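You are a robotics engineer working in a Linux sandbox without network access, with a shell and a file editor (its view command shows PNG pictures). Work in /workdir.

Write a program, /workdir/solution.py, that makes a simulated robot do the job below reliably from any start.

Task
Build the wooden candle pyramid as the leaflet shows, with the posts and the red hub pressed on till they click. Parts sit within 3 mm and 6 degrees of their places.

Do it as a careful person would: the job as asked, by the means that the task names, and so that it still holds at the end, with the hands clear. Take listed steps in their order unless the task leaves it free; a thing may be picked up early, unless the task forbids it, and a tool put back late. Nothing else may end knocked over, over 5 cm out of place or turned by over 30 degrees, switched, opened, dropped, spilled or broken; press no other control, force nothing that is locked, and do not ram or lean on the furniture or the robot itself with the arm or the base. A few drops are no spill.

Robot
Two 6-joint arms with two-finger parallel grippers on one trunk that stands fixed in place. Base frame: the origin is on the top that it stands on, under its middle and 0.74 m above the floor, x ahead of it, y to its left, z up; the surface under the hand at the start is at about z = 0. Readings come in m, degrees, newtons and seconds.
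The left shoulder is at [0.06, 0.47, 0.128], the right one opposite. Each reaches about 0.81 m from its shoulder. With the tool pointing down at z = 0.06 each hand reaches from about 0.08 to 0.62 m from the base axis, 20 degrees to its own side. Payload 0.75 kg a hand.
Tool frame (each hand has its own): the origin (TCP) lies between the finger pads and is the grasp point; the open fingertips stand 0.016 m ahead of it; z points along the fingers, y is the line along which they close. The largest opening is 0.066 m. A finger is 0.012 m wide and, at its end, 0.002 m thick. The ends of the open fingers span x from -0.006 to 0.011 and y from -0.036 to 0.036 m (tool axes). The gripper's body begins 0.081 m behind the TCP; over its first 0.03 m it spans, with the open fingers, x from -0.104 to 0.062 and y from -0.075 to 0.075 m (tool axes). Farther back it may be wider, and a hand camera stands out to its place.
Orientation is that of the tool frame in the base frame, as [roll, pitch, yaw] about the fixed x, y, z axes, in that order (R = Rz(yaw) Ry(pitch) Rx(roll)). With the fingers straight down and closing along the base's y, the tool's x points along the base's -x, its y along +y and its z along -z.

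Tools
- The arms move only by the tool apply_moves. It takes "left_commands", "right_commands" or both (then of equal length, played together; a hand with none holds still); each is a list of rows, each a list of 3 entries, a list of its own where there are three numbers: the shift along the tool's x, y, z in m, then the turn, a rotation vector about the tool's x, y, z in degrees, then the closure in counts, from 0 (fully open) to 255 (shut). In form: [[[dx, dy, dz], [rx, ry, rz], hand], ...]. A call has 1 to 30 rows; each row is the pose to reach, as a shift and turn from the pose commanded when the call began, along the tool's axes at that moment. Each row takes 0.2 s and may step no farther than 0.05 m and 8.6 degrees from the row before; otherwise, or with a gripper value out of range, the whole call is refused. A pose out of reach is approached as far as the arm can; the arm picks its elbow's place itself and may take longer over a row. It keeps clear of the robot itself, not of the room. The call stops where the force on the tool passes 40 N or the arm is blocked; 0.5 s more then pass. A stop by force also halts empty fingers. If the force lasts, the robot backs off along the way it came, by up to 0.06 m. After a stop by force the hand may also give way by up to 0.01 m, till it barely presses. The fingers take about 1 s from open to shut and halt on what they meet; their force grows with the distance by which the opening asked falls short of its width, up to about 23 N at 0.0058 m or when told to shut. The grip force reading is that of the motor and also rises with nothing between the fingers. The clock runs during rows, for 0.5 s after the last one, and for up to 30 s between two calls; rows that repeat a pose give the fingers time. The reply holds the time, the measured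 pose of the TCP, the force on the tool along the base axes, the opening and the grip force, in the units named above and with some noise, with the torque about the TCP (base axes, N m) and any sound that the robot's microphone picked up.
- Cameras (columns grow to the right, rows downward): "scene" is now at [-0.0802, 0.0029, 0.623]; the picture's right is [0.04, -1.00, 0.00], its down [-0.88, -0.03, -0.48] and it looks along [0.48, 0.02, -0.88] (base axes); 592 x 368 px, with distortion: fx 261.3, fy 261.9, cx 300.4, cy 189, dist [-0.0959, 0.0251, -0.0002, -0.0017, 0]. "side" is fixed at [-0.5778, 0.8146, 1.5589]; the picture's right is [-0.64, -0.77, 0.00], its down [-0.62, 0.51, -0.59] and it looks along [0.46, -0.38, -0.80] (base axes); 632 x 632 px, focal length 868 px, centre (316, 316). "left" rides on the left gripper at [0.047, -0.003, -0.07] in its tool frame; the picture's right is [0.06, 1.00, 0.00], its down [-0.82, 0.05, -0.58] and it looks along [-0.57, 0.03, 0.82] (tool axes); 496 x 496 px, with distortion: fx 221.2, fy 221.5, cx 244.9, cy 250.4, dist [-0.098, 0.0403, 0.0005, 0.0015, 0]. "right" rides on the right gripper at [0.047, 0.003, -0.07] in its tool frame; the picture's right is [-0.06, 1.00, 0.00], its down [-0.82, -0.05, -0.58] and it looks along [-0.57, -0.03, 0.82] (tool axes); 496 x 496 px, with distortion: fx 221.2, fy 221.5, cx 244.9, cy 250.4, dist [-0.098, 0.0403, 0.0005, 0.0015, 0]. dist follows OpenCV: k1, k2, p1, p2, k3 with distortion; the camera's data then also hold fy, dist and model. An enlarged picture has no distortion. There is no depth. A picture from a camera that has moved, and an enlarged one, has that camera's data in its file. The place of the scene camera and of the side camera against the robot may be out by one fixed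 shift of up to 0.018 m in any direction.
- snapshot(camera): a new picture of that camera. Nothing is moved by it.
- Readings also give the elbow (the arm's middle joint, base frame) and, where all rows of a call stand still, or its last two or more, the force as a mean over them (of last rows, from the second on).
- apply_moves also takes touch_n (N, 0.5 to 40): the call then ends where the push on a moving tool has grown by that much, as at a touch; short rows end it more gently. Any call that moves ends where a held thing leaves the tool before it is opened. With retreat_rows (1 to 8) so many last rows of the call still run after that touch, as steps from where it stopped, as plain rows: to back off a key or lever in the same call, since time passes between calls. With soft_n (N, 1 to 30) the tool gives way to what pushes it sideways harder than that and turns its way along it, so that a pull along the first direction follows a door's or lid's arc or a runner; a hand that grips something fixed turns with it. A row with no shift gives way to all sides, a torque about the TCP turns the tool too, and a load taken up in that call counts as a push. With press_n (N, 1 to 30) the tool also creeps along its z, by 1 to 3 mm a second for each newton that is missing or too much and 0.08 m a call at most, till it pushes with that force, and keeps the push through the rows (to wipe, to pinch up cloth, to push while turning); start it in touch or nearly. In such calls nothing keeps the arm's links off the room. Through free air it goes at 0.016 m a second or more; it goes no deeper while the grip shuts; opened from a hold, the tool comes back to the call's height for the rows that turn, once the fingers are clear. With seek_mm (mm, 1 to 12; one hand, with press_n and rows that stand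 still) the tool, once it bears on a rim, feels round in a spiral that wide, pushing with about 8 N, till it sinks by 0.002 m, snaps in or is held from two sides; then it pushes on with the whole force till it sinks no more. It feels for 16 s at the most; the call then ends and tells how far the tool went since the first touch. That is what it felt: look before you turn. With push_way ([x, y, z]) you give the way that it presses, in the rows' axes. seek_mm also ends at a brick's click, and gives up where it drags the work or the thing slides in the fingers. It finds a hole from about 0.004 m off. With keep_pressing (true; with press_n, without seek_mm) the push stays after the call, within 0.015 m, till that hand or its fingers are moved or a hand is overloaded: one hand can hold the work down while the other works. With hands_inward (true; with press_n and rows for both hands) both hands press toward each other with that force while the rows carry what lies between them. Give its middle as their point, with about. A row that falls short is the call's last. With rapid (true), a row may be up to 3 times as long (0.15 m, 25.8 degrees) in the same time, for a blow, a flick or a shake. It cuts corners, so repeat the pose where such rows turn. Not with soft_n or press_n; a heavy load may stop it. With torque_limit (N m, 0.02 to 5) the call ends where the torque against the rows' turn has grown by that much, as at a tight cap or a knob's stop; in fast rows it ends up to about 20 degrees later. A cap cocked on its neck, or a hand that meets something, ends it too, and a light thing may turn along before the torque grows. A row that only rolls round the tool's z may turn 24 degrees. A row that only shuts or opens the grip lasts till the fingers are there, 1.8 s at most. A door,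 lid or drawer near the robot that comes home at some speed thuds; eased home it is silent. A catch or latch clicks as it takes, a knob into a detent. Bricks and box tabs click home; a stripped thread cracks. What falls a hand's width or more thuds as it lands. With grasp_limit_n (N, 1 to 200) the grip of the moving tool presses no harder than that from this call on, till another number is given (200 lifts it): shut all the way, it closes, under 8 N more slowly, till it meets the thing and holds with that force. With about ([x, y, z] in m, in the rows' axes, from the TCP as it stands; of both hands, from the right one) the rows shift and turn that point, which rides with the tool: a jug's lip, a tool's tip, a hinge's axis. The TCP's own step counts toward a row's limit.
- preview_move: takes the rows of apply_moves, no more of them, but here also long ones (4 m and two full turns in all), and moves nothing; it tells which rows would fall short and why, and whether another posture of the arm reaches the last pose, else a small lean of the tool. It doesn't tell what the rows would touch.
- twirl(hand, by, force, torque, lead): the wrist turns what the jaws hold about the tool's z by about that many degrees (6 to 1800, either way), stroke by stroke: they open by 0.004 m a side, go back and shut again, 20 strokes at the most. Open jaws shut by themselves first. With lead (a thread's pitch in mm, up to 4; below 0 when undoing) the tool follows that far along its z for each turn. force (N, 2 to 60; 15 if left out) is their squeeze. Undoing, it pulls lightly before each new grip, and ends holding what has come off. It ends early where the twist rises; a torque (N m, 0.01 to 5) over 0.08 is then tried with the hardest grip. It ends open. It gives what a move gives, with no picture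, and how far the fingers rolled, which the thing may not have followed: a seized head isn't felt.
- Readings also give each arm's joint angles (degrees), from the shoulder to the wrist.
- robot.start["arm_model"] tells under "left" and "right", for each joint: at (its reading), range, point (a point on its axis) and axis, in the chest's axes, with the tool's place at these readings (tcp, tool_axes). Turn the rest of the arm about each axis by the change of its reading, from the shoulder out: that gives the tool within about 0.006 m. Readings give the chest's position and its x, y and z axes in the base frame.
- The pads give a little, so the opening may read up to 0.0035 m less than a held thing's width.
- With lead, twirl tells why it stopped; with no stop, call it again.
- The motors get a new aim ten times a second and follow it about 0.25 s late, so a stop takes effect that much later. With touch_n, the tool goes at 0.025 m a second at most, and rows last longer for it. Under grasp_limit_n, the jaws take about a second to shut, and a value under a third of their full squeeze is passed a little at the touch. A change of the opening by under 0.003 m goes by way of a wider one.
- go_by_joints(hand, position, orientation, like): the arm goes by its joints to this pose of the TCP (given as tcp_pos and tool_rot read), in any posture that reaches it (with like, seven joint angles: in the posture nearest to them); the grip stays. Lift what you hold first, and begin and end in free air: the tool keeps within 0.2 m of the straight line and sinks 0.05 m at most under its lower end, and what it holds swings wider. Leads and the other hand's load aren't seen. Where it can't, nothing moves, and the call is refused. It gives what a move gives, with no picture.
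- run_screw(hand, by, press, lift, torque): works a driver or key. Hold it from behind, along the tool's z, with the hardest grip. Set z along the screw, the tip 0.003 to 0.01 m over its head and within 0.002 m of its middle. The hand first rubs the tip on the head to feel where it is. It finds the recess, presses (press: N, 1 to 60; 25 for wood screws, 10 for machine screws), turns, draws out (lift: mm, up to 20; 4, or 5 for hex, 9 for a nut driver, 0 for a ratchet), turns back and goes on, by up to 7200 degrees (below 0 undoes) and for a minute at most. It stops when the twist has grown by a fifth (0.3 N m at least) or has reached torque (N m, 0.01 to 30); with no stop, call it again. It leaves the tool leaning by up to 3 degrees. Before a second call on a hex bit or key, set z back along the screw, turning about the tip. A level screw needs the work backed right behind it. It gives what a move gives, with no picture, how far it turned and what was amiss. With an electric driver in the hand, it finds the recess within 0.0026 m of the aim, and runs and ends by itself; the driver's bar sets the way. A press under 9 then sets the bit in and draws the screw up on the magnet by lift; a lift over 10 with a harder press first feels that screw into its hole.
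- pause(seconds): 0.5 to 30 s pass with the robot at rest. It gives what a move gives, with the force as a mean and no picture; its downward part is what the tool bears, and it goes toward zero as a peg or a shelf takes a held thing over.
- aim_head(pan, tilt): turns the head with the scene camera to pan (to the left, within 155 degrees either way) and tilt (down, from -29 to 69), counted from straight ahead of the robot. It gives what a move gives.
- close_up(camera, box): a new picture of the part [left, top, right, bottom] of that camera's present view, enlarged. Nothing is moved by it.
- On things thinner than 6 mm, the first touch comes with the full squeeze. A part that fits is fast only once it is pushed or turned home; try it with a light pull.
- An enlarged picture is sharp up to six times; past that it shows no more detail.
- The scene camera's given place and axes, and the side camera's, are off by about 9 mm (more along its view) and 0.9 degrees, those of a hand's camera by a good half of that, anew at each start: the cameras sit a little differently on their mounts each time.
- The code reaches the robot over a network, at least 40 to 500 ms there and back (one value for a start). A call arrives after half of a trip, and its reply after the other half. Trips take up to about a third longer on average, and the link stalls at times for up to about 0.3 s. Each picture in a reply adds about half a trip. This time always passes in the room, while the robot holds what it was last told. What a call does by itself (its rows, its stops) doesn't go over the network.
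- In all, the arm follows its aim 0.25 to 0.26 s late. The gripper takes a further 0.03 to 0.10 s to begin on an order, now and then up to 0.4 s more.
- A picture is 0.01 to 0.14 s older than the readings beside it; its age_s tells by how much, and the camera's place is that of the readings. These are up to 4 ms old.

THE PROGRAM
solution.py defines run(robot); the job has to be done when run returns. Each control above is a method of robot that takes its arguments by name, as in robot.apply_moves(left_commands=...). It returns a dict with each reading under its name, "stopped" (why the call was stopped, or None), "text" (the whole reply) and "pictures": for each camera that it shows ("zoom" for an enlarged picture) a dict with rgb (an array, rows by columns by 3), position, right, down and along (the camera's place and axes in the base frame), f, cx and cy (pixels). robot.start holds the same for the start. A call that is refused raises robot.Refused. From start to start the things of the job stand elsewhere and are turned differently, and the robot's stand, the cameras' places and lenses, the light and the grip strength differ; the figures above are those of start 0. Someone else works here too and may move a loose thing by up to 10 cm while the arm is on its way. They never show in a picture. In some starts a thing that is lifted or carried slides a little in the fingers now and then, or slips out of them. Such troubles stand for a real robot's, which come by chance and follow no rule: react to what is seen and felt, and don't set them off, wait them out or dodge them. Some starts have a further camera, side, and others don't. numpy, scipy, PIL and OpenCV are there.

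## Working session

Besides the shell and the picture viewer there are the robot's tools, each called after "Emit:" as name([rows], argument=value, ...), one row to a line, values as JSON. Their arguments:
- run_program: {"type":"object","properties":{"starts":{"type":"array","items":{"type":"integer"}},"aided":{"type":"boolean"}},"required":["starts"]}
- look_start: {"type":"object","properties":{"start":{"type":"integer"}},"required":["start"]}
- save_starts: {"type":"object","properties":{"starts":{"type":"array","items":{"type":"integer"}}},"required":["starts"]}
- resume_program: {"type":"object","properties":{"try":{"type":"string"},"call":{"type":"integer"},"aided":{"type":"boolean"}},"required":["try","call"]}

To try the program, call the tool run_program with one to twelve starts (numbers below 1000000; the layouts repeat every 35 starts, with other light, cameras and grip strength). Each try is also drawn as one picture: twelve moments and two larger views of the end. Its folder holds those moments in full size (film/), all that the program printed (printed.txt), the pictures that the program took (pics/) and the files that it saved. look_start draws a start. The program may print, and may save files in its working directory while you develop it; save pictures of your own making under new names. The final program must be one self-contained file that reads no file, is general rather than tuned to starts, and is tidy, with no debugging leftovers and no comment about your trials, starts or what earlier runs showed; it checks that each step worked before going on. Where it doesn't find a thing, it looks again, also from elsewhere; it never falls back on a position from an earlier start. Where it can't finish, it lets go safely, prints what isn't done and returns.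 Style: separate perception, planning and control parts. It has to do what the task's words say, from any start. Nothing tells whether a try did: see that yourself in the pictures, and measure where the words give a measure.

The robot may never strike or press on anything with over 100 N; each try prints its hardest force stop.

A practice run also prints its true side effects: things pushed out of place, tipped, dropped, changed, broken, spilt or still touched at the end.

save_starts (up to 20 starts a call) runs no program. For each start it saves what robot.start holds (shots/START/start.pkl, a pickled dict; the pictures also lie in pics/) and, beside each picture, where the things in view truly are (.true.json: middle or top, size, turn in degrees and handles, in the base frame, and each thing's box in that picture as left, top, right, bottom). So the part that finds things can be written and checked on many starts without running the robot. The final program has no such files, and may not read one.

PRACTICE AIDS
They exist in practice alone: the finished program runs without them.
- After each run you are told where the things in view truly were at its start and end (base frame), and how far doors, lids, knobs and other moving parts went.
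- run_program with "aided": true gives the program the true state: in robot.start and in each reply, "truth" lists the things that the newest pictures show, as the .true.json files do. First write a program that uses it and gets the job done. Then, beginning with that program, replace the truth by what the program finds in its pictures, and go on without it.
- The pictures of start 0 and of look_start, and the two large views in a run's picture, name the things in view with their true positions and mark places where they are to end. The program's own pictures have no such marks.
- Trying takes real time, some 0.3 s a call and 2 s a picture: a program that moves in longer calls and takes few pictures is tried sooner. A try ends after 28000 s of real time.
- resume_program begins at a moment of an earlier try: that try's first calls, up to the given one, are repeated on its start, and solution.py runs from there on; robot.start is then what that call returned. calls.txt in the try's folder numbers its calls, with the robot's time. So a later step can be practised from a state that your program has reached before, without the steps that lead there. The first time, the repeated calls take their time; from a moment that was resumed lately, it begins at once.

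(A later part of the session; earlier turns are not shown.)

View /workdir/pics/v.png

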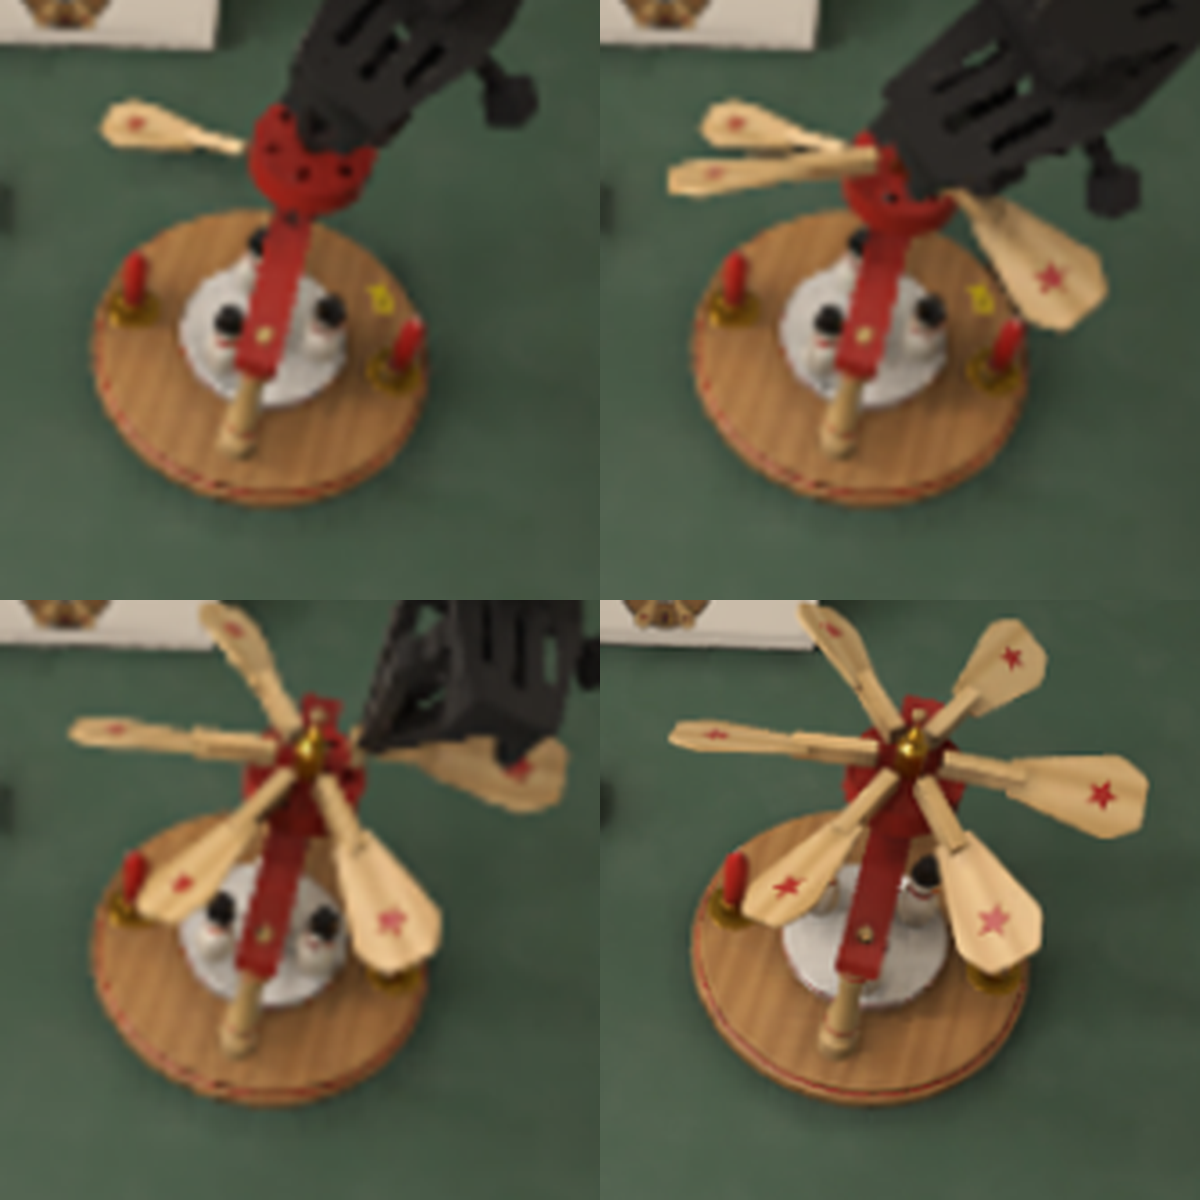

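Emit:
run_program(starts=[7017,7018,7019,7020,7023,7024,7025,7029,7031,7032,7033,7034])

```text
start 7017: the program ran to its end; ended at 984 s after 614 calls; force stops 0; side effects: none; picture: runs/043_start7017/film.png
truly, at the start (base frame, m): pyramid base middle [0.29, -0.005, 0.016], turned -90.0 degrees; turntable middle [0.47, -0.2, 0.076], turned -77.0 degrees; wooden snowman middle [0.349, -0.266, 0.025], turned -54.0 degrees; wooden snowman middle [0.426, -0.405, 0.025], turned -75.0 degrees; wooden snowman middle [0.232, -0.473, 0.025], turned 164.0 degrees; small red candle middle [0.502, -0.297, 0.028], turned -50.0 degrees; small red candle middle [0.209, -0.351, 0.028], turned -57.0 degrees; red crossbar middle [0.066, 0.343, 0.006], turned -167.0 degrees; wooden vane middle [0.25, 0.265, 0.006], turned 137.0 degrees; wooden vane middle [0.059, 0.222, 0.006], turned 164.0 degrees; wooden vane middle [0.438, 0.233, 0.006], turned 44.0 degrees; wooden vane middle [0.279, 0.444, 0.006], turned -52.0 degrees; wooden vane middle [0.132, -0.027, 0.006], turned 83.0 degrees; wooden vane middle [0.203, 0.183, 0.006], turned 9.0 degrees; turned post middle [0.243, -0.251, 0.061], turned -119.0 degrees; turned post middle [0.29, -0.341, 0.061], turned -93.0 degrees
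truly, at the end (base frame, m): pyramid base middle [0.29, -0.005, 0.016], turned -91.0 degrees; turntable middle [0.29, -0.005, 0.095], turned -132.0 degrees; wooden snowman middle [0.323, 0.005, 0.052], turned 4.0 degrees; wooden snowman middle [0.264, 0.018, 0.052], turned 169.0 degrees; wooden snowman middle [0.283, -0.039, 0.052], turned 5.0 degrees; small red candle middle [0.208, -0.004, 0.046], turned 7.0 degrees; small red candle middle [0.372, -0.006, 0.046], turned -94.0 degrees; red crossbar middle [0.29, -0.005, 0.127], turned 89.0 degrees; wooden vane middle [0.305, 0.059, 0.175], turned 77.0 degrees; wooden vane middle [0.353, 0.014, 0.174], turned 17.0 degrees; wooden vane middle [0.241, 0.04, 0.174], turned 137.0 degrees; wooden vane middle [0.338, -0.051, 0.174], turned -43.0 degrees; wooden vane middle [0.274, -0.07, 0.175], turned -103.0 degrees; wooden vane middle [0.226, -0.024, 0.174], turned -163.0 degrees; turned post middle [0.291, 0.069, 0.077], turned -105.0 degrees; turned post middle [0.289, -0.079, 0.077], turned -63.0 degrees
Setback: right hand out of reach, approached as far as the arm can
Setback: stopped in row 6 (left hand): the held thing left the tool; the commanded pose is now the measured one
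The pyramid is built.

start 7018: the program ran to its end; ended at 1374 s after 739 calls; force stops 0; side effects: none; picture: runs/043_start7018/film.png
truly, at the start (base frame, m): pyramid base middle [0.294, -0.03, 0.016], turned 12.0 degrees; turntable middle [0.349, -0.287, 0.076], turned 175.0 degrees; wooden snowman middle [0.635, -0.193, 0.025], turned 29.0 degrees; wooden snowman middle [0.057, -0.136, 0.025], turned -55.0 degrees; wooden snowman middle [0.153, -0.251, 0.025], turned -82.0 degrees; small red candle middle [0.268, -0.256, 0.028], turned -27.0 degrees; small red candle middle [0.457, -0.461, 0.028], turned 8.0 degrees; red crossbar middle [0.237, 0.414, 0.006], turned 106.0 degrees; wooden vane middle [0.476, 0.238, 0.006], turned 75.0 degrees; wooden vane middle [0.511, 0.392, 0.006], turned -96.0 degrees; wooden vane middle [0.34, 0.518, 0.006], turned -84.0 degrees; wooden vane middle [0.367, 0.3, 0.02], turned 178.0 degrees; wooden vane middle [0.495, 0.004, 0.006], turned -98.0 degrees; wooden vane middle [0.167, 0.204, 0.006], turned 41.0 degrees; turned post middle [0.388, -0.183, 0.061], turned -100.0 degrees; turned post middle [0.519, -0.405, 0.061], turned -116.0 degrees
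truly, at the end (base frame, m): pyramid base middle [0.294, -0.031, 0.016], turned 12.0 degrees; turntable middle [0.294, -0.031, 0.095], turned 136.0 degrees; wooden snowman middle [0.261, -0.022, 0.052], turned -36.0 degrees; wooden snowman middle [0.317, -0.006, 0.052], turned -85.0 degrees; wooden snowman middle [0.303, -0.064, 0.052], turned 175.0 degrees; small red candle middle [0.276, 0.05, 0.046], turned -144.0 degrees; small red candle middle [0.311, -0.111, 0.046], turned 62.0 degrees; red crossbar middle [0.293, -0.031, 0.127], turned 13.0 degrees; wooden vane middle [0.236, -0.064, 0.174], turned -150.0 degrees; wooden vane middle [0.236, 0.002, 0.175], turned 150.0 degrees; wooden vane middle [0.351, 0.002, 0.174], turned 30.0 degrees; wooden vane middle [0.351, -0.064, 0.174], turned -30.0 degrees; wooden vane middle [0.293, 0.036, 0.174], turned 90.0 degrees; wooden vane middle [0.294, -0.097, 0.174], turned -90.0 degrees; turned post middle [0.366, -0.015, 0.077], turned -102.0 degrees; turned post middle [0.222, -0.047, 0.077], turned -60.0 degrees
Setback: the turntable is not where it was
Setback: the candle did not go home
Setback: the candle did not go home
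The pyramid is built.

start 7019: the program ran to its end; ended at 885 s after 570 calls; force stops 0; side effects: none; picture: runs/043_start7019/film.png
truly, at the start (base frame, m): pyramid base middle [0.37, -0.01, 0.016], turned -157.0 degrees; turntable middle [0.489, -0.47, 0.076], turned 75.0 degrees; wooden snowman middle [0.538, -0.213, 0.025], turned 105.0 degrees; wooden snowman middle [0.253, -0.33, 0.025], turned -122.0 degrees; wooden snowman middle [0.462, -0.216, 0.025], turned -34.0 degrees; small red candle middle [0.521, -0.333, 0.028], turned 173.0 degrees; small red candle middle [0.446, -0.349, 0.028], turned -113.0 degrees; red crossbar middle [0.155, 0.24, 0.006], turned 110.0 degrees; wooden vane middle [0.35, 0.544, 0.006], turned -135.0 degrees; wooden vane middle [0.481, 0.204, 0.006], turned 80.0 degrees; wooden vane middle [0.37, 0.343, 0.02], turned 180.0 degrees; wooden vane middle [0.37, 0.293, 0.02], turned 180.0 degrees; wooden vane middle [0.288, 0.178, 0.006], turned -167.0 degrees; wooden vane middle [0.573, 0.407, 0.006], turned 113.0 degrees; turned post middle [0.32, -0.241, 0.061], turned -58.0 degrees; turned post middle [0.423, -0.309, 0.061], turned -106.0 degrees
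truly, at the end (base frame, m): pyramid base middle [0.37, -0.01, 0.016], turned -157.0 degrees; turntable middle [0.37, -0.009, 0.095], turned 87.0 degrees; wooden snowman middle [0.355, 0.021, 0.052], turned -21.0 degrees; wooden snowman middle [0.404, -0.012, 0.052], turned -19.0 degrees; wooden snowman middle [0.351, -0.038, 0.052], turned -25.0 degrees; small red candle middle [0.403, -0.085, 0.046], turned -157.0 degrees; small red candle middle [0.338, 0.066, 0.046], turned -127.0 degrees; red crossbar middle [0.37, -0.01, 0.127], turned 23.0 degrees; wooden vane middle [0.429, 0.021, 0.174], turned 27.0 degrees; wooden vane middle [0.314, 0.026, 0.175], turned 147.0 degrees; wooden vane middle [0.367, -0.076, 0.174], turned -93.0 degrees; wooden vane middle [0.426, -0.045, 0.174], turned -33.0 degrees; wooden vane middle [0.311, -0.04, 0.175], turned -153.0 degrees; wooden vane middle [0.373, 0.057, 0.174], turned 87.0 degrees; turned post middle [0.439, 0.019, 0.077], turned -37.0 degrees; turned post middle [0.302, -0.038, 0.077], turned -69.0 degrees
The pyramid is built.

start 7020: the program ran to its end; ended at 1159 s after 678 calls; force stops 0; side effects: none; picture: runs/043_start7020/film.png
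truly, at the start (base frame, m): pyramid base middle [0.218, -0.092, 0.016], turned -6.0 degrees; turntable middle [0.387, -0.581, 0.076], turned 161.0 degrees; wooden snowman middle [0.429, -0.297, 0.025], turned 5.0 degrees; wooden snowman middle [0.521, -0.36, 0.025], turned 45.0 degrees; wooden snowman middle [0.206, -0.459, 0.01], turned 72.0 degrees; small red candle middle [0.334, -0.475, 0.028], turned 30.0 degrees; small red candle middle [0.213, -0.477, 0.028], turned -23.0 degrees; red crossbar middle [0.072, 0.215, 0.006], turned 148.0 degrees; wooden vane middle [0.214, 0.319, 0.006], turned -81.0 degrees; wooden vane middle [0.466, 0.203, 0.006], turned -108.0 degrees; wooden vane middle [0.241, 0.117, 0.006], turned 90.0 degrees; wooden vane middle [0.3, 0.283, 0.006], turned -84.0 degrees; wooden vane middle [0.451, 0.05, 0.006], turned 78.0 degrees; wooden vane middle [0.392, -0.08, 0.006], turned 42.0 degrees; turned post middle [0.243, -0.293, 0.061], turned -74.0 degrees; turned post middle [0.33, -0.386, 0.061], turned -64.0 degrees
truly, at the end (base frame, m): pyramid base middle [0.219, -0.091, 0.016], turned -6.0 degrees; turntable middle [0.219, -0.091, 0.095], turned 71.0 degrees; wooden snowman middle [0.212, -0.058, 0.052], turned -137.0 degrees; wooden snowman middle [0.251, -0.102, 0.052], turned -76.0 degrees; wooden snowman middle [0.193, -0.114, 0.052], turned 119.0 degrees; small red candle middle [0.228, -0.009, 0.046], turned 106.0 degrees; small red candle middle [0.21, -0.172, 0.046], turned 1.0 degrees; red crossbar middle [0.219, -0.091, 0.127], turned -6.0 degrees; wooden vane middle [0.214, -0.157, 0.174], turned -94.0 degrees; wooden vane middle [0.223, -0.025, 0.175], turned 86.0 degrees; wooden vane middle [0.278, -0.062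, 0.174], turned 26.0 degrees; wooden vane middle [0.159, -0.12, 0.175], turned -154.0 degrees; wooden vane middle [0.164, -0.054, 0.174], turned 146.0 degrees; wooden vane middle [0.274, -0.128, 0.174], turned -34.0 degrees; turned post middle [0.292, -0.099, 0.077], turned -95.0 degrees; turned post middle [0.145, -0.083, 0.077], turned -25.0 degrees
The pyramid is built.

start 7023: the program ran to its end; ended at 797 s after 523 calls; force stops 0; side effects: none; picture: runs/043_start7023/film.png
truly, at the start (base frame, m): pyramid base middle [0.321, 0.042, 0.016], turned -91.0 degrees; turntable middle [0.425, -0.16, 0.076], turned -102.0 degrees; wooden snowman middle [0.504, 0.094, 0.025], turned -108.0 degrees; wooden snowman middle [0.297, -0.219, 0.025], turned -94.0 degrees; wooden snowman middle [0.198, -0.416, 0.025], turned -108.0 degrees; small red candle middle [0.558, -0.23, 0.028], turned 161.0 degrees; small red candle middle [0.329, -0.158, 0.028], turned -90.0 degrees; red crossbar middle [0.251, 0.274, 0.006], turned -94.0 degrees; wooden vane middle [0.303, 0.496, 0.006], turned -141.0 degrees; wooden vane middle [0.104, 0.129, 0.006], turned 140.0 degrees; wooden vane middle [0.519, 0.501, 0.006], turned 82.0 degrees; wooden vane middle [0.354, 0.33, 0.02], turned 177.0 degrees; wooden vane middle [0.351, 0.28, 0.02], turned 177.0 degrees; wooden vane middle [0.497, 0.288, 0.006], turned -125.0 degrees; turned post middle [0.235, -0.213, 0.061], turned -82.0 degrees; turned post middle [0.477, -0.339, 0.061], turned -69.0 degrees
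truly, at the end (base frame, m): pyramid base middle [0.321, 0.041, 0.016], turned -91.0 degrees; turntable middle [0.321, 0.042, 0.095], turned -153.0 degrees; wooden snowman middle [0.355, 0.04, 0.052], turned 55.0 degrees; wooden snowman middle [0.305, 0.072, 0.052], turned 98.0 degrees; wooden snowman middle [0.302, 0.013, 0.052], turned 144.0 degrees; small red candle middle [0.239, 0.043, 0.046], turned -152.0 degrees; small red candle middle [0.403, 0.04, 0.046], turned -36.0 degrees; red crossbar middle [0.321, 0.042, 0.127], turned -91.0 degrees; wooden vane middle [0.37, 0.086, 0.174], turned 42.0 degrees; wooden vane middle [0.258, 0.062, 0.175], turned 162.0 degrees; wooden vane middle [0.271, -0.003, 0.175], turned -138.0 degrees; wooden vane middle [0.384, 0.021, 0.174], turned -18.0 degrees; wooden vane middle [0.335, -0.023, 0.175], turned -78.0 degrees; wooden vane middle [0.307, 0.107, 0.174], turned 102.0 degrees; turned post middle [0.323, 0.115, 0.077], turned -173.0 degrees; turned post middle [0.319, -0.033, 0.077], turned -25.0 degrees
The pyramid is built.

start 7024: the program ran to its end; ended at 1115 s after 577 calls; force stops 0; side effects: none; picture: runs/043_start7024/film.png
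truly, at the start (base frame, m): pyramid base middle [0.34, -0.077, 0.016], turned -90.0 degrees; turntable middle [0.511, -0.256, 0.076], turned 83.0 degrees; wooden snowman middle [0.407, -0.248, 0.025], turned 2.0 degrees; wooden snowman middle [0.163, -0.316, 0.025], turned -42.0 degrees; wooden snowman middle [0.497, -0.409, 0.025], turned 19.0 degrees; small red candle middle [0.292, -0.43, 0.028], turned 96.0 degrees; small red candle middle [0.367, -0.534, 0.028], turned 63.0 degrees; red crossbar middle [0.266, 0.141, 0.006], turned -92.0 degrees; wooden vane middle [0.263, 0.364, 0.006], turned 160.0 degrees; wooden vane middle [0.515, 0.28, 0.006], turned -95.0 degrees; wooden vane middle [0.353, 0.278, 0.02], turned -179.0 degrees; wooden vane middle [0.498, 0.108, 0.006], turned 155.0 degrees; wooden vane middle [0.145, 0.096, 0.006], turned -140.0 degrees; wooden vane middle [0.159, 0.258, 0.006], turned 89.0 degrees; turned post middle [0.196, -0.233, 0.061], turned -119.0 degrees; turned post middle [0.394, -0.44, 0.061], turned -100.0 degrees
truly, at the end (base frame, m): pyramid base middle [0.34, -0.077, 0.016], turned -90.0 degrees; turntable middle [0.34, -0.077, 0.095], turned 75.0 degrees; wooden snowman middle [0.316, -0.101, 0.052], turned -77.0 degrees; wooden snowman middle [0.373, -0.085, 0.052], turned 15.0 degrees; wooden snowman middle [0.331, -0.044, 0.052], turned -2.0 degrees; small red candle middle [0.259, -0.077, 0.046], turned 147.0 degrees; small red candle middle [0.423, -0.076, 0.046], turned 113.0 degrees; red crossbar middle [0.34, -0.076, 0.127], turned -90.0 degrees; wooden vane middle [0.396, -0.041, 0.174], turned 32.0 degrees; wooden vane middle [0.284, -0.112, 0.175], turned -148.0 degrees; wooden vane middle [0.399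, -0.107, 0.174], turned -28.0 degrees; wooden vane middle [0.343, -0.143, 0.174], turned -87.0 degrees; wooden vane middle [0.337, -0.01, 0.174], turned 92.0 degrees; wooden vane middle [0.281, -0.046, 0.175], turned 152.0 degrees; turned post middle [0.34, -0.003, 0.077], turned -119.0 degrees; turned post middle [0.341, -0.151, 0.077], turned -55.0 degrees
Setback: stopped in row 10 (right hand): the held thing left the tool; the commanded pose is now the measured one
Setback: the fingers did not get round the vane
The pyramid is built.

start 7025: the program ran to its end; ended at 1005 s after 628 calls; force stops 0; side effects: none; picture: runs/043_start7025/film.png
truly, at the start (base frame, m): pyramid base middle [0.34, 0.023, 0.016], turned -90.0 degrees; turntable middle [0.546, -0.171, 0.076], turned -41.0 degrees; wooden snowman middle [0.137, -0.005, 0.025], turned -93.0 degrees; wooden snowman middle [0.358, -0.217, 0.025], turned -180.0 degrees; wooden snowman middle [0.299, -0.12, 0.025], turned -53.0 degrees; small red candle middle [0.239, -0.225, 0.028], turned -112.0 degrees; small red candle middle [0.55, -0.453, 0.028], turned 146.0 degrees; red crossbar middle [0.272, 0.365, 0.006], turned -92.0 degrees; wooden vane middle [0.425, 0.538, 0.006], turned -177.0 degrees; wooden vane middle [0.351, 0.311, 0.006], turned -77.0 degrees; wooden vane middle [0.336, 0.186, 0.006], turned -160.0 degrees; wooden vane middle [0.483, 0.174, 0.006], turned 18.0 degrees; wooden vane middle [0.52, 0.002, 0.006], turned -91.0 degrees; wooden vane middle [0.495, 0.31, 0.006], turned -116.0 degrees; turned post middle [0.303, -0.206, 0.061], turned -96.0 degrees; turned post middle [0.446, -0.373, 0.061], turned -88.0 degrees
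truly, at the end (base frame, m): pyramid base middle [0.34, 0.023, 0.016], turned -90.0 degrees; turntable middle [0.34, 0.023, 0.095], turned -89.0 degrees; wooden snowman middle [0.306, 0.023, 0.052], turned -178.0 degrees; wooden snowman middle [0.357, -0.007, 0.052], turned 128.0 degrees; wooden snowman middle [0.357, 0.053, 0.052], turned -69.0 degrees; small red candle middle [0.423, 0.023, 0.046], turned -116.0 degrees; small red candle middle [0.259, 0.023, 0.046], turned -140.0 degrees; red crossbar middle [0.34, 0.023, 0.127], turned -90.0 degrees; wooden vane middle [0.396, 0.058, 0.174], turned 32.0 degrees; wooden vane middle [0.342, -0.043, 0.175], turned -88.0 degrees; wooden vane middle [0.399, -0.008, 0.174], turned -28.0 degrees; wooden vane middle [0.281, 0.054, 0.175], turned 152.0 degrees; wooden vane middle [0.338, 0.089, 0.174], turned 92.0 degrees; wooden vane middle [0.284, -0.012, 0.175], turned -148.0 degrees; turned post middle [0.34, 0.097, 0.077], turned -36.0 degrees; turned post middle [0.34, -0.051, 0.077], turned -43.0 degrees
Setback: the snowman has turned in the fingers
The pyramid is built.

start 7029: the program ran to its end; ended at 1036 s after 678 calls; force stops 0; side effects: none; picture: runs/043_start7029/film.png
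truly, at the start (base frame, m): pyramid base middle [0.385, 0.027, 0.016], turned 83.0 degrees; turntable middle [0.619, -0.143, 0.076], turned -40.0 degrees; wooden snowman middle [0.499, -0.308, 0.025], turned 88.0 degrees; wooden snowman middle [0.293, -0.237, 0.025], turned -121.0 degrees; wooden snowman middle [0.304, -0.34, 0.025], turned 49.0 degrees; small red candle middle [0.507, -0.358, 0.028], turned 126.0 degrees; small red candle middle [0.121, -0.286, 0.028], turned 26.0 degrees; red crossbar middle [0.146, 0.181, 0.006], turned 109.0 degrees; wooden vane middle [0.247, 0.275, 0.006], turned -83.0 degrees; wooden vane middle [0.487, 0.255, 0.006], turned 128.0 degrees; wooden vane middle [0.319, 0.37, 0.006], turned 77.0 degrees; wooden vane middle [0.307, 0.542, 0.006], turned 72.0 degrees; wooden vane middle [0.37, 0.243, 0.02], turned 180.0 degrees; wooden vane middle [0.37, 0.193, 0.02], turned 180.0 degrees; turned post middle [0.401, -0.247, 0.061], turned -97.0 degrees; turned post middle [0.455, -0.407, 0.061], turned -122.0 degrees
truly, at the end (base frame, m): pyramid base middle [0.386, 0.028, 0.016], turned 83.0 degrees; turntable middle [0.385, 0.028, 0.095], turned 137.0 degrees; wooden snowman middle [0.409, 0.053, 0.052], turned 59.0 degrees; wooden snowman middle [0.396, -0.005, 0.052], turned 75.0 degrees; wooden snowman middle [0.352, 0.035, 0.052], turned 5.0 degrees; small red candle middle [0.304, 0.037, 0.046], turned 169.0 degrees; small red candle middle [0.467, 0.018, 0.046], turned -58.0 degrees; red crossbar middle [0.386, 0.028, 0.127], turned 83.0 degrees; wooden vane middle [0.45, 0.012, 0.175], turned -13.0 degrees; wooden vane middle [0.404, -0.036, 0.174], turned -73.0 degrees; wooden vane middle [0.367, 0.091, 0.175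], turned 107.0 degrees; wooden vane middle [0.321, 0.043, 0.174], turned 167.0 degrees; wooden vane middle [0.431, 0.076, 0.175], turned 47.0 degrees; wooden vane middle [0.34, -0.021, 0.174], turned -133.0 degrees; turned post middle [0.377, -0.046, 0.077], turned -77.0 degrees; turned post middle [0.395, 0.101, 0.077], turned -40.0 degrees
Setback: the crossbar is not in the hand as it should be
Setback: stopped in row 1 (right hand): the held thing left the tool; the commanded pose is now the measured one
The pyramid is built.

start 7031: the program ran to its end; ended at 929 s after 608 calls; force stops 0; side effects: none; picture: runs/043_start7031/film.png
truly, at the start (base frame, m): pyramid base middle [0.355, -0.088, 0.016], turned 164.0 degrees; turntable middle [0.367, -0.303, 0.076], turned 162.0 degrees; wooden snowman middle [0.212, -0.45, 0.025], turned -28.0 degrees; wooden snowman middle [0.13, -0.094, 0.025], turned 138.0 degrees; wooden snowman middle [0.272, -0.493, 0.025], turned 63.0 degrees; small red candle middle [0.46, -0.28, 0.028], turned -152.0 degrees; small red candle middle [0.554, -0.264, 0.028], turned -124.0 degrees; red crossbar middle [0.196, 0.271, 0.006], turned 87.0 degrees; wooden vane middle [0.305, 0.366, 0.02], turned -177.0 degrees; wooden vane middle [0.45, 0.205, 0.006], turned -70.0 degrees; wooden vane middle [0.459, 0.363, 0.006], turned -117.0 degrees; wooden vane middle [0.312, 0.217, 0.02], turned -177.0 degrees; wooden vane middle [0.314, 0.167, 0.02], turned -177.0 degrees; wooden vane middle [0.056, 0.145, 0.006], turned -122.0 degrees; turned post middle [0.273, -0.251, 0.061], turned -82.0 degrees; turned post middle [0.307, -0.397, 0.061], turned -82.0 degrees
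truly, at the end (base frame, m): pyramid base middle [0.355, -0.088, 0.016], turned 164.0 degrees; turntable middle [0.355, -0.088, 0.095], turned -77.0 degrees; wooden snowman middle [0.364, -0.055, 0.052], turned 149.0 degrees; wooden snowman middle [0.322, -0.096, 0.052], turned -43.0 degrees; wooden snowman middle [0.379, -0.113, 0.052], turned 166.0 degrees; small red candle middle [0.378, -0.009, 0.046], turned -135.0 degrees; small red candle middle [0.332, -0.166, 0.046], turned -96.0 degrees; red crossbar middle [0.355, -0.088, 0.127], turned 164.0 degrees; wooden vane middle [0.29, -0.101, 0.175], turned -168.0 degrees; wooden vane middle [0.376, -0.025, 0.175], turned 72.0 degrees; wooden vane middle [0.311, -0.038, 0.175], turned 132.0 degrees; wooden vane middle [0.334, -0.151, 0.174], turned -108.0 degrees; wooden vane middle [0.399, -0.138, 0.174], turned -48.0 degrees; wooden vane middle [0.42, -0.075, 0.174], turned 12.0 degrees; turned post middle [0.284, -0.067, 0.077], turned -70.0 degrees; turned post middle [0.426, -0.108, 0.077], turned -84.0 degrees
The pyramid is built.

start 7032: the program ran to its end; ended at 934 s after 588 calls; force stops 0; side effects: none; picture: runs/043_start7032/film.png
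truly, at the start (base frame, m): pyramid base middle [0.351, 0.04, 0.016], turned -91.0 degrees; turntable middle [0.426, -0.189, 0.076], turned -143.0 degrees; wooden snowman middle [0.499, 0.044, 0.025], turned -107.0 degrees; wooden snowman middle [0.132, -0.315, 0.025], turned 33.0 degrees; wooden snowman middle [0.476, -0.337, 0.025], turned 71.0 degrees; small red candle middle [0.313, -0.458, 0.028], turned 177.0 degrees; small red candle middle [0.318, -0.295, 0.028], turned -121.0 degrees; red crossbar middle [0.114, 0.183, 0.006], turned 2.0 degrees; wooden vane middle [0.303, 0.455, 0.006], turned 151.0 degrees; wooden vane middle [0.478, 0.379, 0.006], turned 114.0 degrees; wooden vane middle [0.088, 0.311, 0.006], turned 114.0 degrees; wooden vane middle [0.37, 0.293, 0.02], turned -180.0 degrees; wooden vane middle [0.37, 0.243, 0.02], turned 180.0 degrees; wooden vane middle [0.5, 0.216, 0.006], turned -153.0 degrees; turned post middle [0.275, -0.154, 0.061], turned -76.0 degrees; turned post middle [0.374, -0.388, 0.061], turned -74.0 degrees
truly, at the end (base frame, m): pyramid base middle [0.351, 0.04, 0.016], turned -91.0 degrees; turntable middle [0.351, 0.041, 0.095], turned -66.0 degrees; wooden snowman middle [0.379, 0.021, 0.052], turned 10.0 degrees; wooden snowman middle [0.32, 0.026, 0.052], turned -179.0 degrees; wooden snowman middle [0.354, 0.075, 0.052], turned -29.0 degrees; small red candle middle [0.434, 0.039, 0.046], turned 1.0 degrees; small red candle middle [0.27, 0.042, 0.046], turned -98.0 degrees; red crossbar middle [0.352, 0.04, 0.127], turned -91.0 degrees; wooden vane middle [0.404, 0.081, 0.175], turned 38.0 degrees; wooden vane middle [0.342, 0.106, 0.175], turned 98.0 degrees; wooden vane middle [0.413, 0.016, 0.175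], turned -22.0 degrees; wooden vane middle [0.299, 0.0, 0.174], turned -142.0 degrees; wooden vane middle [0.361, -0.025, 0.174], turned -82.0 degrees; wooden vane middle [0.29, 0.065, 0.174], turned 158.0 degrees; turned post middle [0.35, -0.034, 0.077], turned -79.0 degrees; turned post middle [0.353, 0.114, 0.077], turned 16.0 degrees
Setback: the vane does not come in line
The pyramid is built.

start 7033: the program ran to its end; ended at 1259 s after 722 calls; force stops 0; side effects: none; picture: runs/043_start7033/film.png
truly, at the start (base frame, m): pyramid base middle [0.267, -0.141, 0.016], turned -174.0 degrees; turntable middle [0.521, -0.247, 0.076], turned 145.0 degrees; wooden snowman middle [0.229, -0.356, 0.025], turned -30.0 degrees; wooden snowman middle [0.552, -0.449, 0.025], turned -124.0 degrees; wooden snowman middle [0.201, -0.419, 0.025], turned -134.0 degrees; small red candle middle [0.391, -0.392, 0.028], turned 141.0 degrees; small red candle middle [0.312, -0.342, 0.028], turned -80.0 degrees; red crossbar middle [0.181, 0.298, 0.006], turned 155.0 degrees; wooden vane middle [0.287, 0.451, 0.006], turned 138.0 degrees; wooden vane middle [0.369, 0.293, 0.02], turned 180.0 degrees; wooden vane middle [0.485, -0.013, 0.006], turned 154.0 degrees; wooden vane middle [0.302, 0.164, 0.006], turned 74.0 degrees; wooden vane middle [0.491, 0.144, 0.006], turned 101.0 degrees; wooden vane middle [0.205, 0.131, 0.006], turned 100.0 degrees; turned post middle [0.314, -0.295, 0.061], turned -109.0 degrees; turned post middle [0.435, -0.475, 0.061], turned -78.0 degrees
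truly, at the end (base frame, m): pyramid base middle [0.267, -0.14, 0.016], turned -173.0 degrees; turntable middle [0.267, -0.14, 0.095], turned -86.0 degrees; wooden snowman middle [0.282, -0.109, 0.052], turned -133.0 degrees; wooden snowman middle [0.286, -0.168, 0.052], turned 32.0 degrees; wooden snowman middle [0.233, -0.143, 0.052], turned 81.0 degrees; small red candle middle [0.277, -0.222, 0.046], turned 173.0 degrees; small red candle middle [0.258, -0.059, 0.046], turned -109.0 degrees; red crossbar middle [0.267, -0.14, 0.127], turned 6.0 degrees; wooden vane middle [0.281, -0.075, 0.174], turned 78.0 degrees; wooden vane middle [0.254, -0.205, 0.174], turned -102.0 degrees; wooden vane middle [0.316, -0.185, 0.174], turned -42.0 degrees; wooden vane middle [0.204, -0.161, 0.175], turned -162.0 degrees; wooden vane middle [0.218, -0.096, 0.175], turned 138.0 degrees; wooden vane middle [0.33, -0.12, 0.174], turned 18.0 degrees; turned post middle [0.341, -0.132, 0.077], turned -103.0 degrees; turned post middle [0.194, -0.149, 0.077], turned -12.0 degrees
Setback: the candle did not go home
Setback: the candle did not go home
The pyramid is built.

start 7034: the program ran to its end; ended at 977 s after 632 calls; force stops 0; side effects: none; picture: runs/043_start7034/film.png
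truly, at the start (base frame, m): pyramid base middle [0.273, -0.004, 0.016], turned -3.0 degrees; turntable middle [0.375, -0.228, 0.076], turned -29.0 degrees; wooden snowman middle [0.212, -0.15, 0.025], turned -123.0 degrees; wooden snowman middle [0.126, -0.09, 0.025], turned -173.0 degrees; wooden snowman middle [0.559, -0.327, 0.025], turned -55.0 degrees; small red candle middle [0.141, -0.29, 0.028], turned 142.0 degrees; small red candle middle [0.555, -0.24, 0.028], turned 106.0 degrees; red crossbar middle [0.12, 0.15, 0.006], turned -180.0 degrees; wooden vane middle [0.248, 0.495, 0.006], turned -7.0 degrees; wooden vane middle [0.235, 0.354, 0.006], turned -100.0 degrees; wooden vane middle [0.461, 0.0, 0.006], turned -126.0 degrees; wooden vane middle [0.183, 0.227, 0.006], turned 133.0 degrees; wooden vane middle [0.316, 0.159, 0.006], turned -31.0 degrees; wooden vane middle [0.46, 0.248, 0.006], turned -70.0 degrees; turned post middle [0.214, -0.236, 0.061], turned -104.0 degrees; turned post middle [0.366, -0.424, 0.061], turned -118.0 degrees
truly, at the end (base frame, m): pyramid base middle [0.273, -0.004, 0.016], turned -3.0 degrees; turntable middle [0.273, -0.004, 0.095], turned -163.0 degrees; wooden snowman middle [0.307, -0.011, 0.052], turned 95.0 degrees; wooden snowman middle [0.251, -0.029, 0.052], turned 20.0 degrees; wooden snowman middle [0.263, 0.029, 0.052], turned -149.0 degrees; small red candle middle [0.277, 0.078, 0.046], turned 115.0 degrees; small red candle middle [0.269, -0.085, 0.046], turned 142.0 degrees; red crossbar middle [0.274, -0.004, 0.127], turned 177.0 degrees; wooden vane middle [0.322, -0.049, 0.174], turned -43.0 degrees; wooden vane middle [0.259, -0.068, 0.174], turned -103.0 degrees; wooden vane middle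 [0.21, -0.023, 0.175], turned -163.0 degrees; wooden vane middle [0.337, 0.016, 0.175], turned 17.0 degrees; wooden vane middle [0.224, 0.041, 0.174], turned 137.0 degrees; wooden vane middle [0.288, 0.061, 0.175], turned 77.0 degrees; turned post middle [0.199, 0.0, 0.077], turned -1.0 degrees; turned post middle [0.347, -0.008, 0.077], turned -106.0 degrees
Setback: the snowman has turned in the fingers
The pyramid is built.
```

```bash
cd /workdir && cat dev/f.sh; for s in 043_start7018 043_start7033 042_start7004; do echo == $s; grep -n -i "setback" runs/$s/log.txt | cut -c1-160; done; cat src/c_parts.py | sed -n 95,200p
```

```text
f () 
{ 
    grep -v "presence" runs/${RUN:-028}_start$1/log.txt | grep -n "" | awk -F: -v a="$2" -v b="$3" '{split($2,x,"|"); c=substr(x[1],2)+0; if (c>=a && c<=b) print}' | cut -d: -f2- | cut -c1-${4:-190}
}
== 043_start7018
67:[55|100] !!!!! SETBACK the turntable is not where it was
331:[291|538] !!!!! SETBACK the candle did not go home
412:[354|643] !!!!! SETBACK the candle did not go home
== 043_start7033
281:[248|417] !!!!! SETBACK the candle did not go home
393:[334|540] !!!!! SETBACK the candle did not go home
== 042_start7004
260:[225|337] !!!!! SETBACK the candle did not go home
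    tip = [(x, y, FINGER_TIP) for x in (-3, 7) for y in (0, 1.7)]
    root = [(-19.6, 4.6, -30), (-19.6, 22.4, -30), (16, 5.5, -30), (16, 22.4, -30)]
    knuckle = list(itertools.product((-27, 26), (4, 27), (-31, -81)))
    for side in (-1, 1):
        for corners in (tip + root, knuckle)[:1 + knuckles]:
            solid.block((np.array(corners) + Y * gap / 2) * (1, side, 1), GRIPPER)
    return solid


def make_palm():
    """The gripper's rail, motor and two cameras, in the tool's frame."""
    solid = Solid().box((-22, 22), (-75, 75), (-114, -81), GRIPPER).box((-30, 24), (-21, 21), (-165, -110), GRIPPER)
    housing = [(-58, -118), (-97, -98), (-114, -124), (-74, -148), (-24, -140), (-24, -120)]
    return solid.box((22, 62), (-11, 11), (-98, -69), GRIPPER).slab(housing, -23, 23, GRIPPER, pose(rot(X * 90)))


def make_links():
    """The arm's links, each in the frame of the joint that moves it."""
    links = ([((-45, 45), (-52, 52), (-55, 25))],
             [((-22, 22), (-52, 52), (-20, 50)), ((-17, 17), (-17, 17), (50, 290)), ((-20, 82), (-50, 50), (268, 322))],
             [((-20, 20), (-50, 50), (-20, 45)), ((-17, 17), (-17, 17), (45, 200))],
             [((-24, 28), (-32, 32), (-100, 16))],
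             [((-45, 20), (-24, 24), (-20, 45))])
    return [functools.reduce(lambda solid, box: solid.box(*box, GRIPPER), boxes, Solid()) for boxes in links]


def make_stand():
    """The fixed parts of the robot: the arms' feet and the head's mast."""
    solid = Solid().turned([(48, 0), (48, 60), (28, 60), (28, 125), (0, 125)], GRIPPER)
    solid.box((-24, 24), (-24, 24), (0, 520), GRIPPER, pose(rot(Y * -19.5), (0, 0, 110)))
    for y in (-470, 470):
        solid.slab([108 * heading(22.5 + 45 * k)[:2] for k in range(8)], 0, 6, BLACK, shift(60, y))
        solid.turned([(68, 6), (68, 78), (0, 78)], GRIPPER, (60, y))
        solid.box((-130, 0), (y - 50, y + 50), (0, 50), GRIPPER)
    return solid


def make_room(low, high, walled):
    """What lies beyond the table's edges: a wall, or else a neighbour that is to be left alone."""
    solid = Solid()
    for turn, edge, wall in zip((0, 90, 180, 270), (high[0], high[1], -low[0], -low[1]), walled):
        solid.box((edge, edge + 3000), (-3000, 3000), (-5, 1500 if wall else 5), PAPER, spin(turn))
    return solid


def lying(z, pitch, roll=0.0):
    return pose(rot(Y * pitch) @ rot(X * roll), Z * z)


class Kind:
    """A sort of thing. It looks the same after a turn by its period; a period of 0 means it is round.

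    Its rests are the ways in which it stays on a level surface, the usual one first."""

    def __init__(self, name, count, solid, colour, period, rests=(np.eye(4),)):
        self.name, self.count, self.solid, self.colour = name, count, solid, colour
        self.period, self.rests = period, rests
        self.cloud = solid.cloud(max(8, solid.bounds()[1] / 15))

    def yaws(self, rest):
        """The headings in which it looks different enough to be searched for."""
        if self is LEAFLET:
            return range(-30, 31, 3)
        if tilt_of(rest) < 1 and self.period < 180 or self is BASE:
            return [0]
        return np.arange(0, self.period if self.period == 180 else 360, min(10, 600 / self.solid.bounds()[1]))

    def leans(self, frame):
        """By what angle a thing at this frame is off each of its rests."""
        if self.period < 180:
            return np.array([abs(tilt_of(frame) - tilt_of(rest)) for rest in self.rests])
        return np.array([angle_between(frame[2, :3], rest[2, :3]) for rest in self.rests])

    def lowest(self, frame):
        return carry(frame, self.cloud)[:, 2].min()

    def landed(self, frame):
        """A frame turned like this one, with the thing's middle over the origin and its lowest point on the table."""
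        turned = pose(frame[:3, :3])
        return moved(turned, -np.r_[carry(turned, self.solid.bounds()[0])[:2], self.lowest(turned)])


UPRIGHT = np.eye(4)
LEAFLET = Kind('leaflet', 1, make_leaflet(), PAPER, 360)
BASE = Kind('base', 1, make_base(), WOOD, 180)
RACK = Kind('rack', 1, make_rack(), BROWN, 180)
TURNTABLE = Kind('turntable', 1, make_turntable(), WHITE, 120, (UPRIGHT, lying(50, 108.5)))
CROSSBAR = Kind('crossbar', 1, make_crossbar(), RED, 180, (UPRIGHT, lying(11, 0, 90)))
HUB = Kind('hub', 1, make_hub(), RED, 60, (UPRIGHT, lying(30, 90), lying(32.4, 134)))
VANE = Kind('vane', 6, make_vane(), WOOD, 360, (lying(13, 9.7, -31.5), lying(5.5, -7.7, -79), lying(13, 3.8, 158)))
POST = Kind('post', 2, make_post(), WOOD, 0, (UPRIGHT, lying(11.3, 91.2)))
SNOWMAN = Kind('snowman', 3, make_snowman(), WHITE, 0, (UPRIGHT, lying(12.8, 95.5)))
CANDLE = Kind('candle', 2, make_candle(), RED, 0, (UPRIGHT, lying(7, 90)))
KINDS = (LEAFLET, BASE, RACK, TURNTABLE, CROSSBAR, HUB, VANE, POST, SNOWMAN, CANDLE)
STAYERS, RIDERS = (LEAFLET, BASE, RACK), (SNOWMAN, VANE)
RACK_SEATS = [shift(y=y) @ spin(yaw) @ lying(RACK_TOP + 1, 4) for y in range(-125, 126, 50) for yaw in (0, 180)]
PALM, LINKS, STAND = make_palm(), make_links(), make_stand()

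# The leaflet's steps after the base: which kind goes onto which, and where.
STEPS = ((TURNTABLE, BASE, [shift(z=WASHER_TOP)]),
         (SNOWMAN, TURNTABLE, [spin(angle) @ shift(PEG_RING, 0, DISC_TOP) for angle in PEG_BEARINGS]),
         (POST, BASE, [shift(x, 0, PLATE_TOP) for x in (-POST_SPAN, POST_SPAN)]),
         (CANDLE, BASE, [shift(0, y, CUP_FLOOR) for y in (-CUP_SPAN, CUP_SPAN)]),
         (CROSSBAR, BASE, [shift(z=PLATE_TOP + POST_SHOULDER)]),
         (HUB, TURNTABLE, [shift(z=HUB_SEAT)]),
         (VANE, HUB, [spin(angle) @ shift(SLOT_RING, 0, VANE_SEAT) for angle in range(0, 360, 60)]))
```

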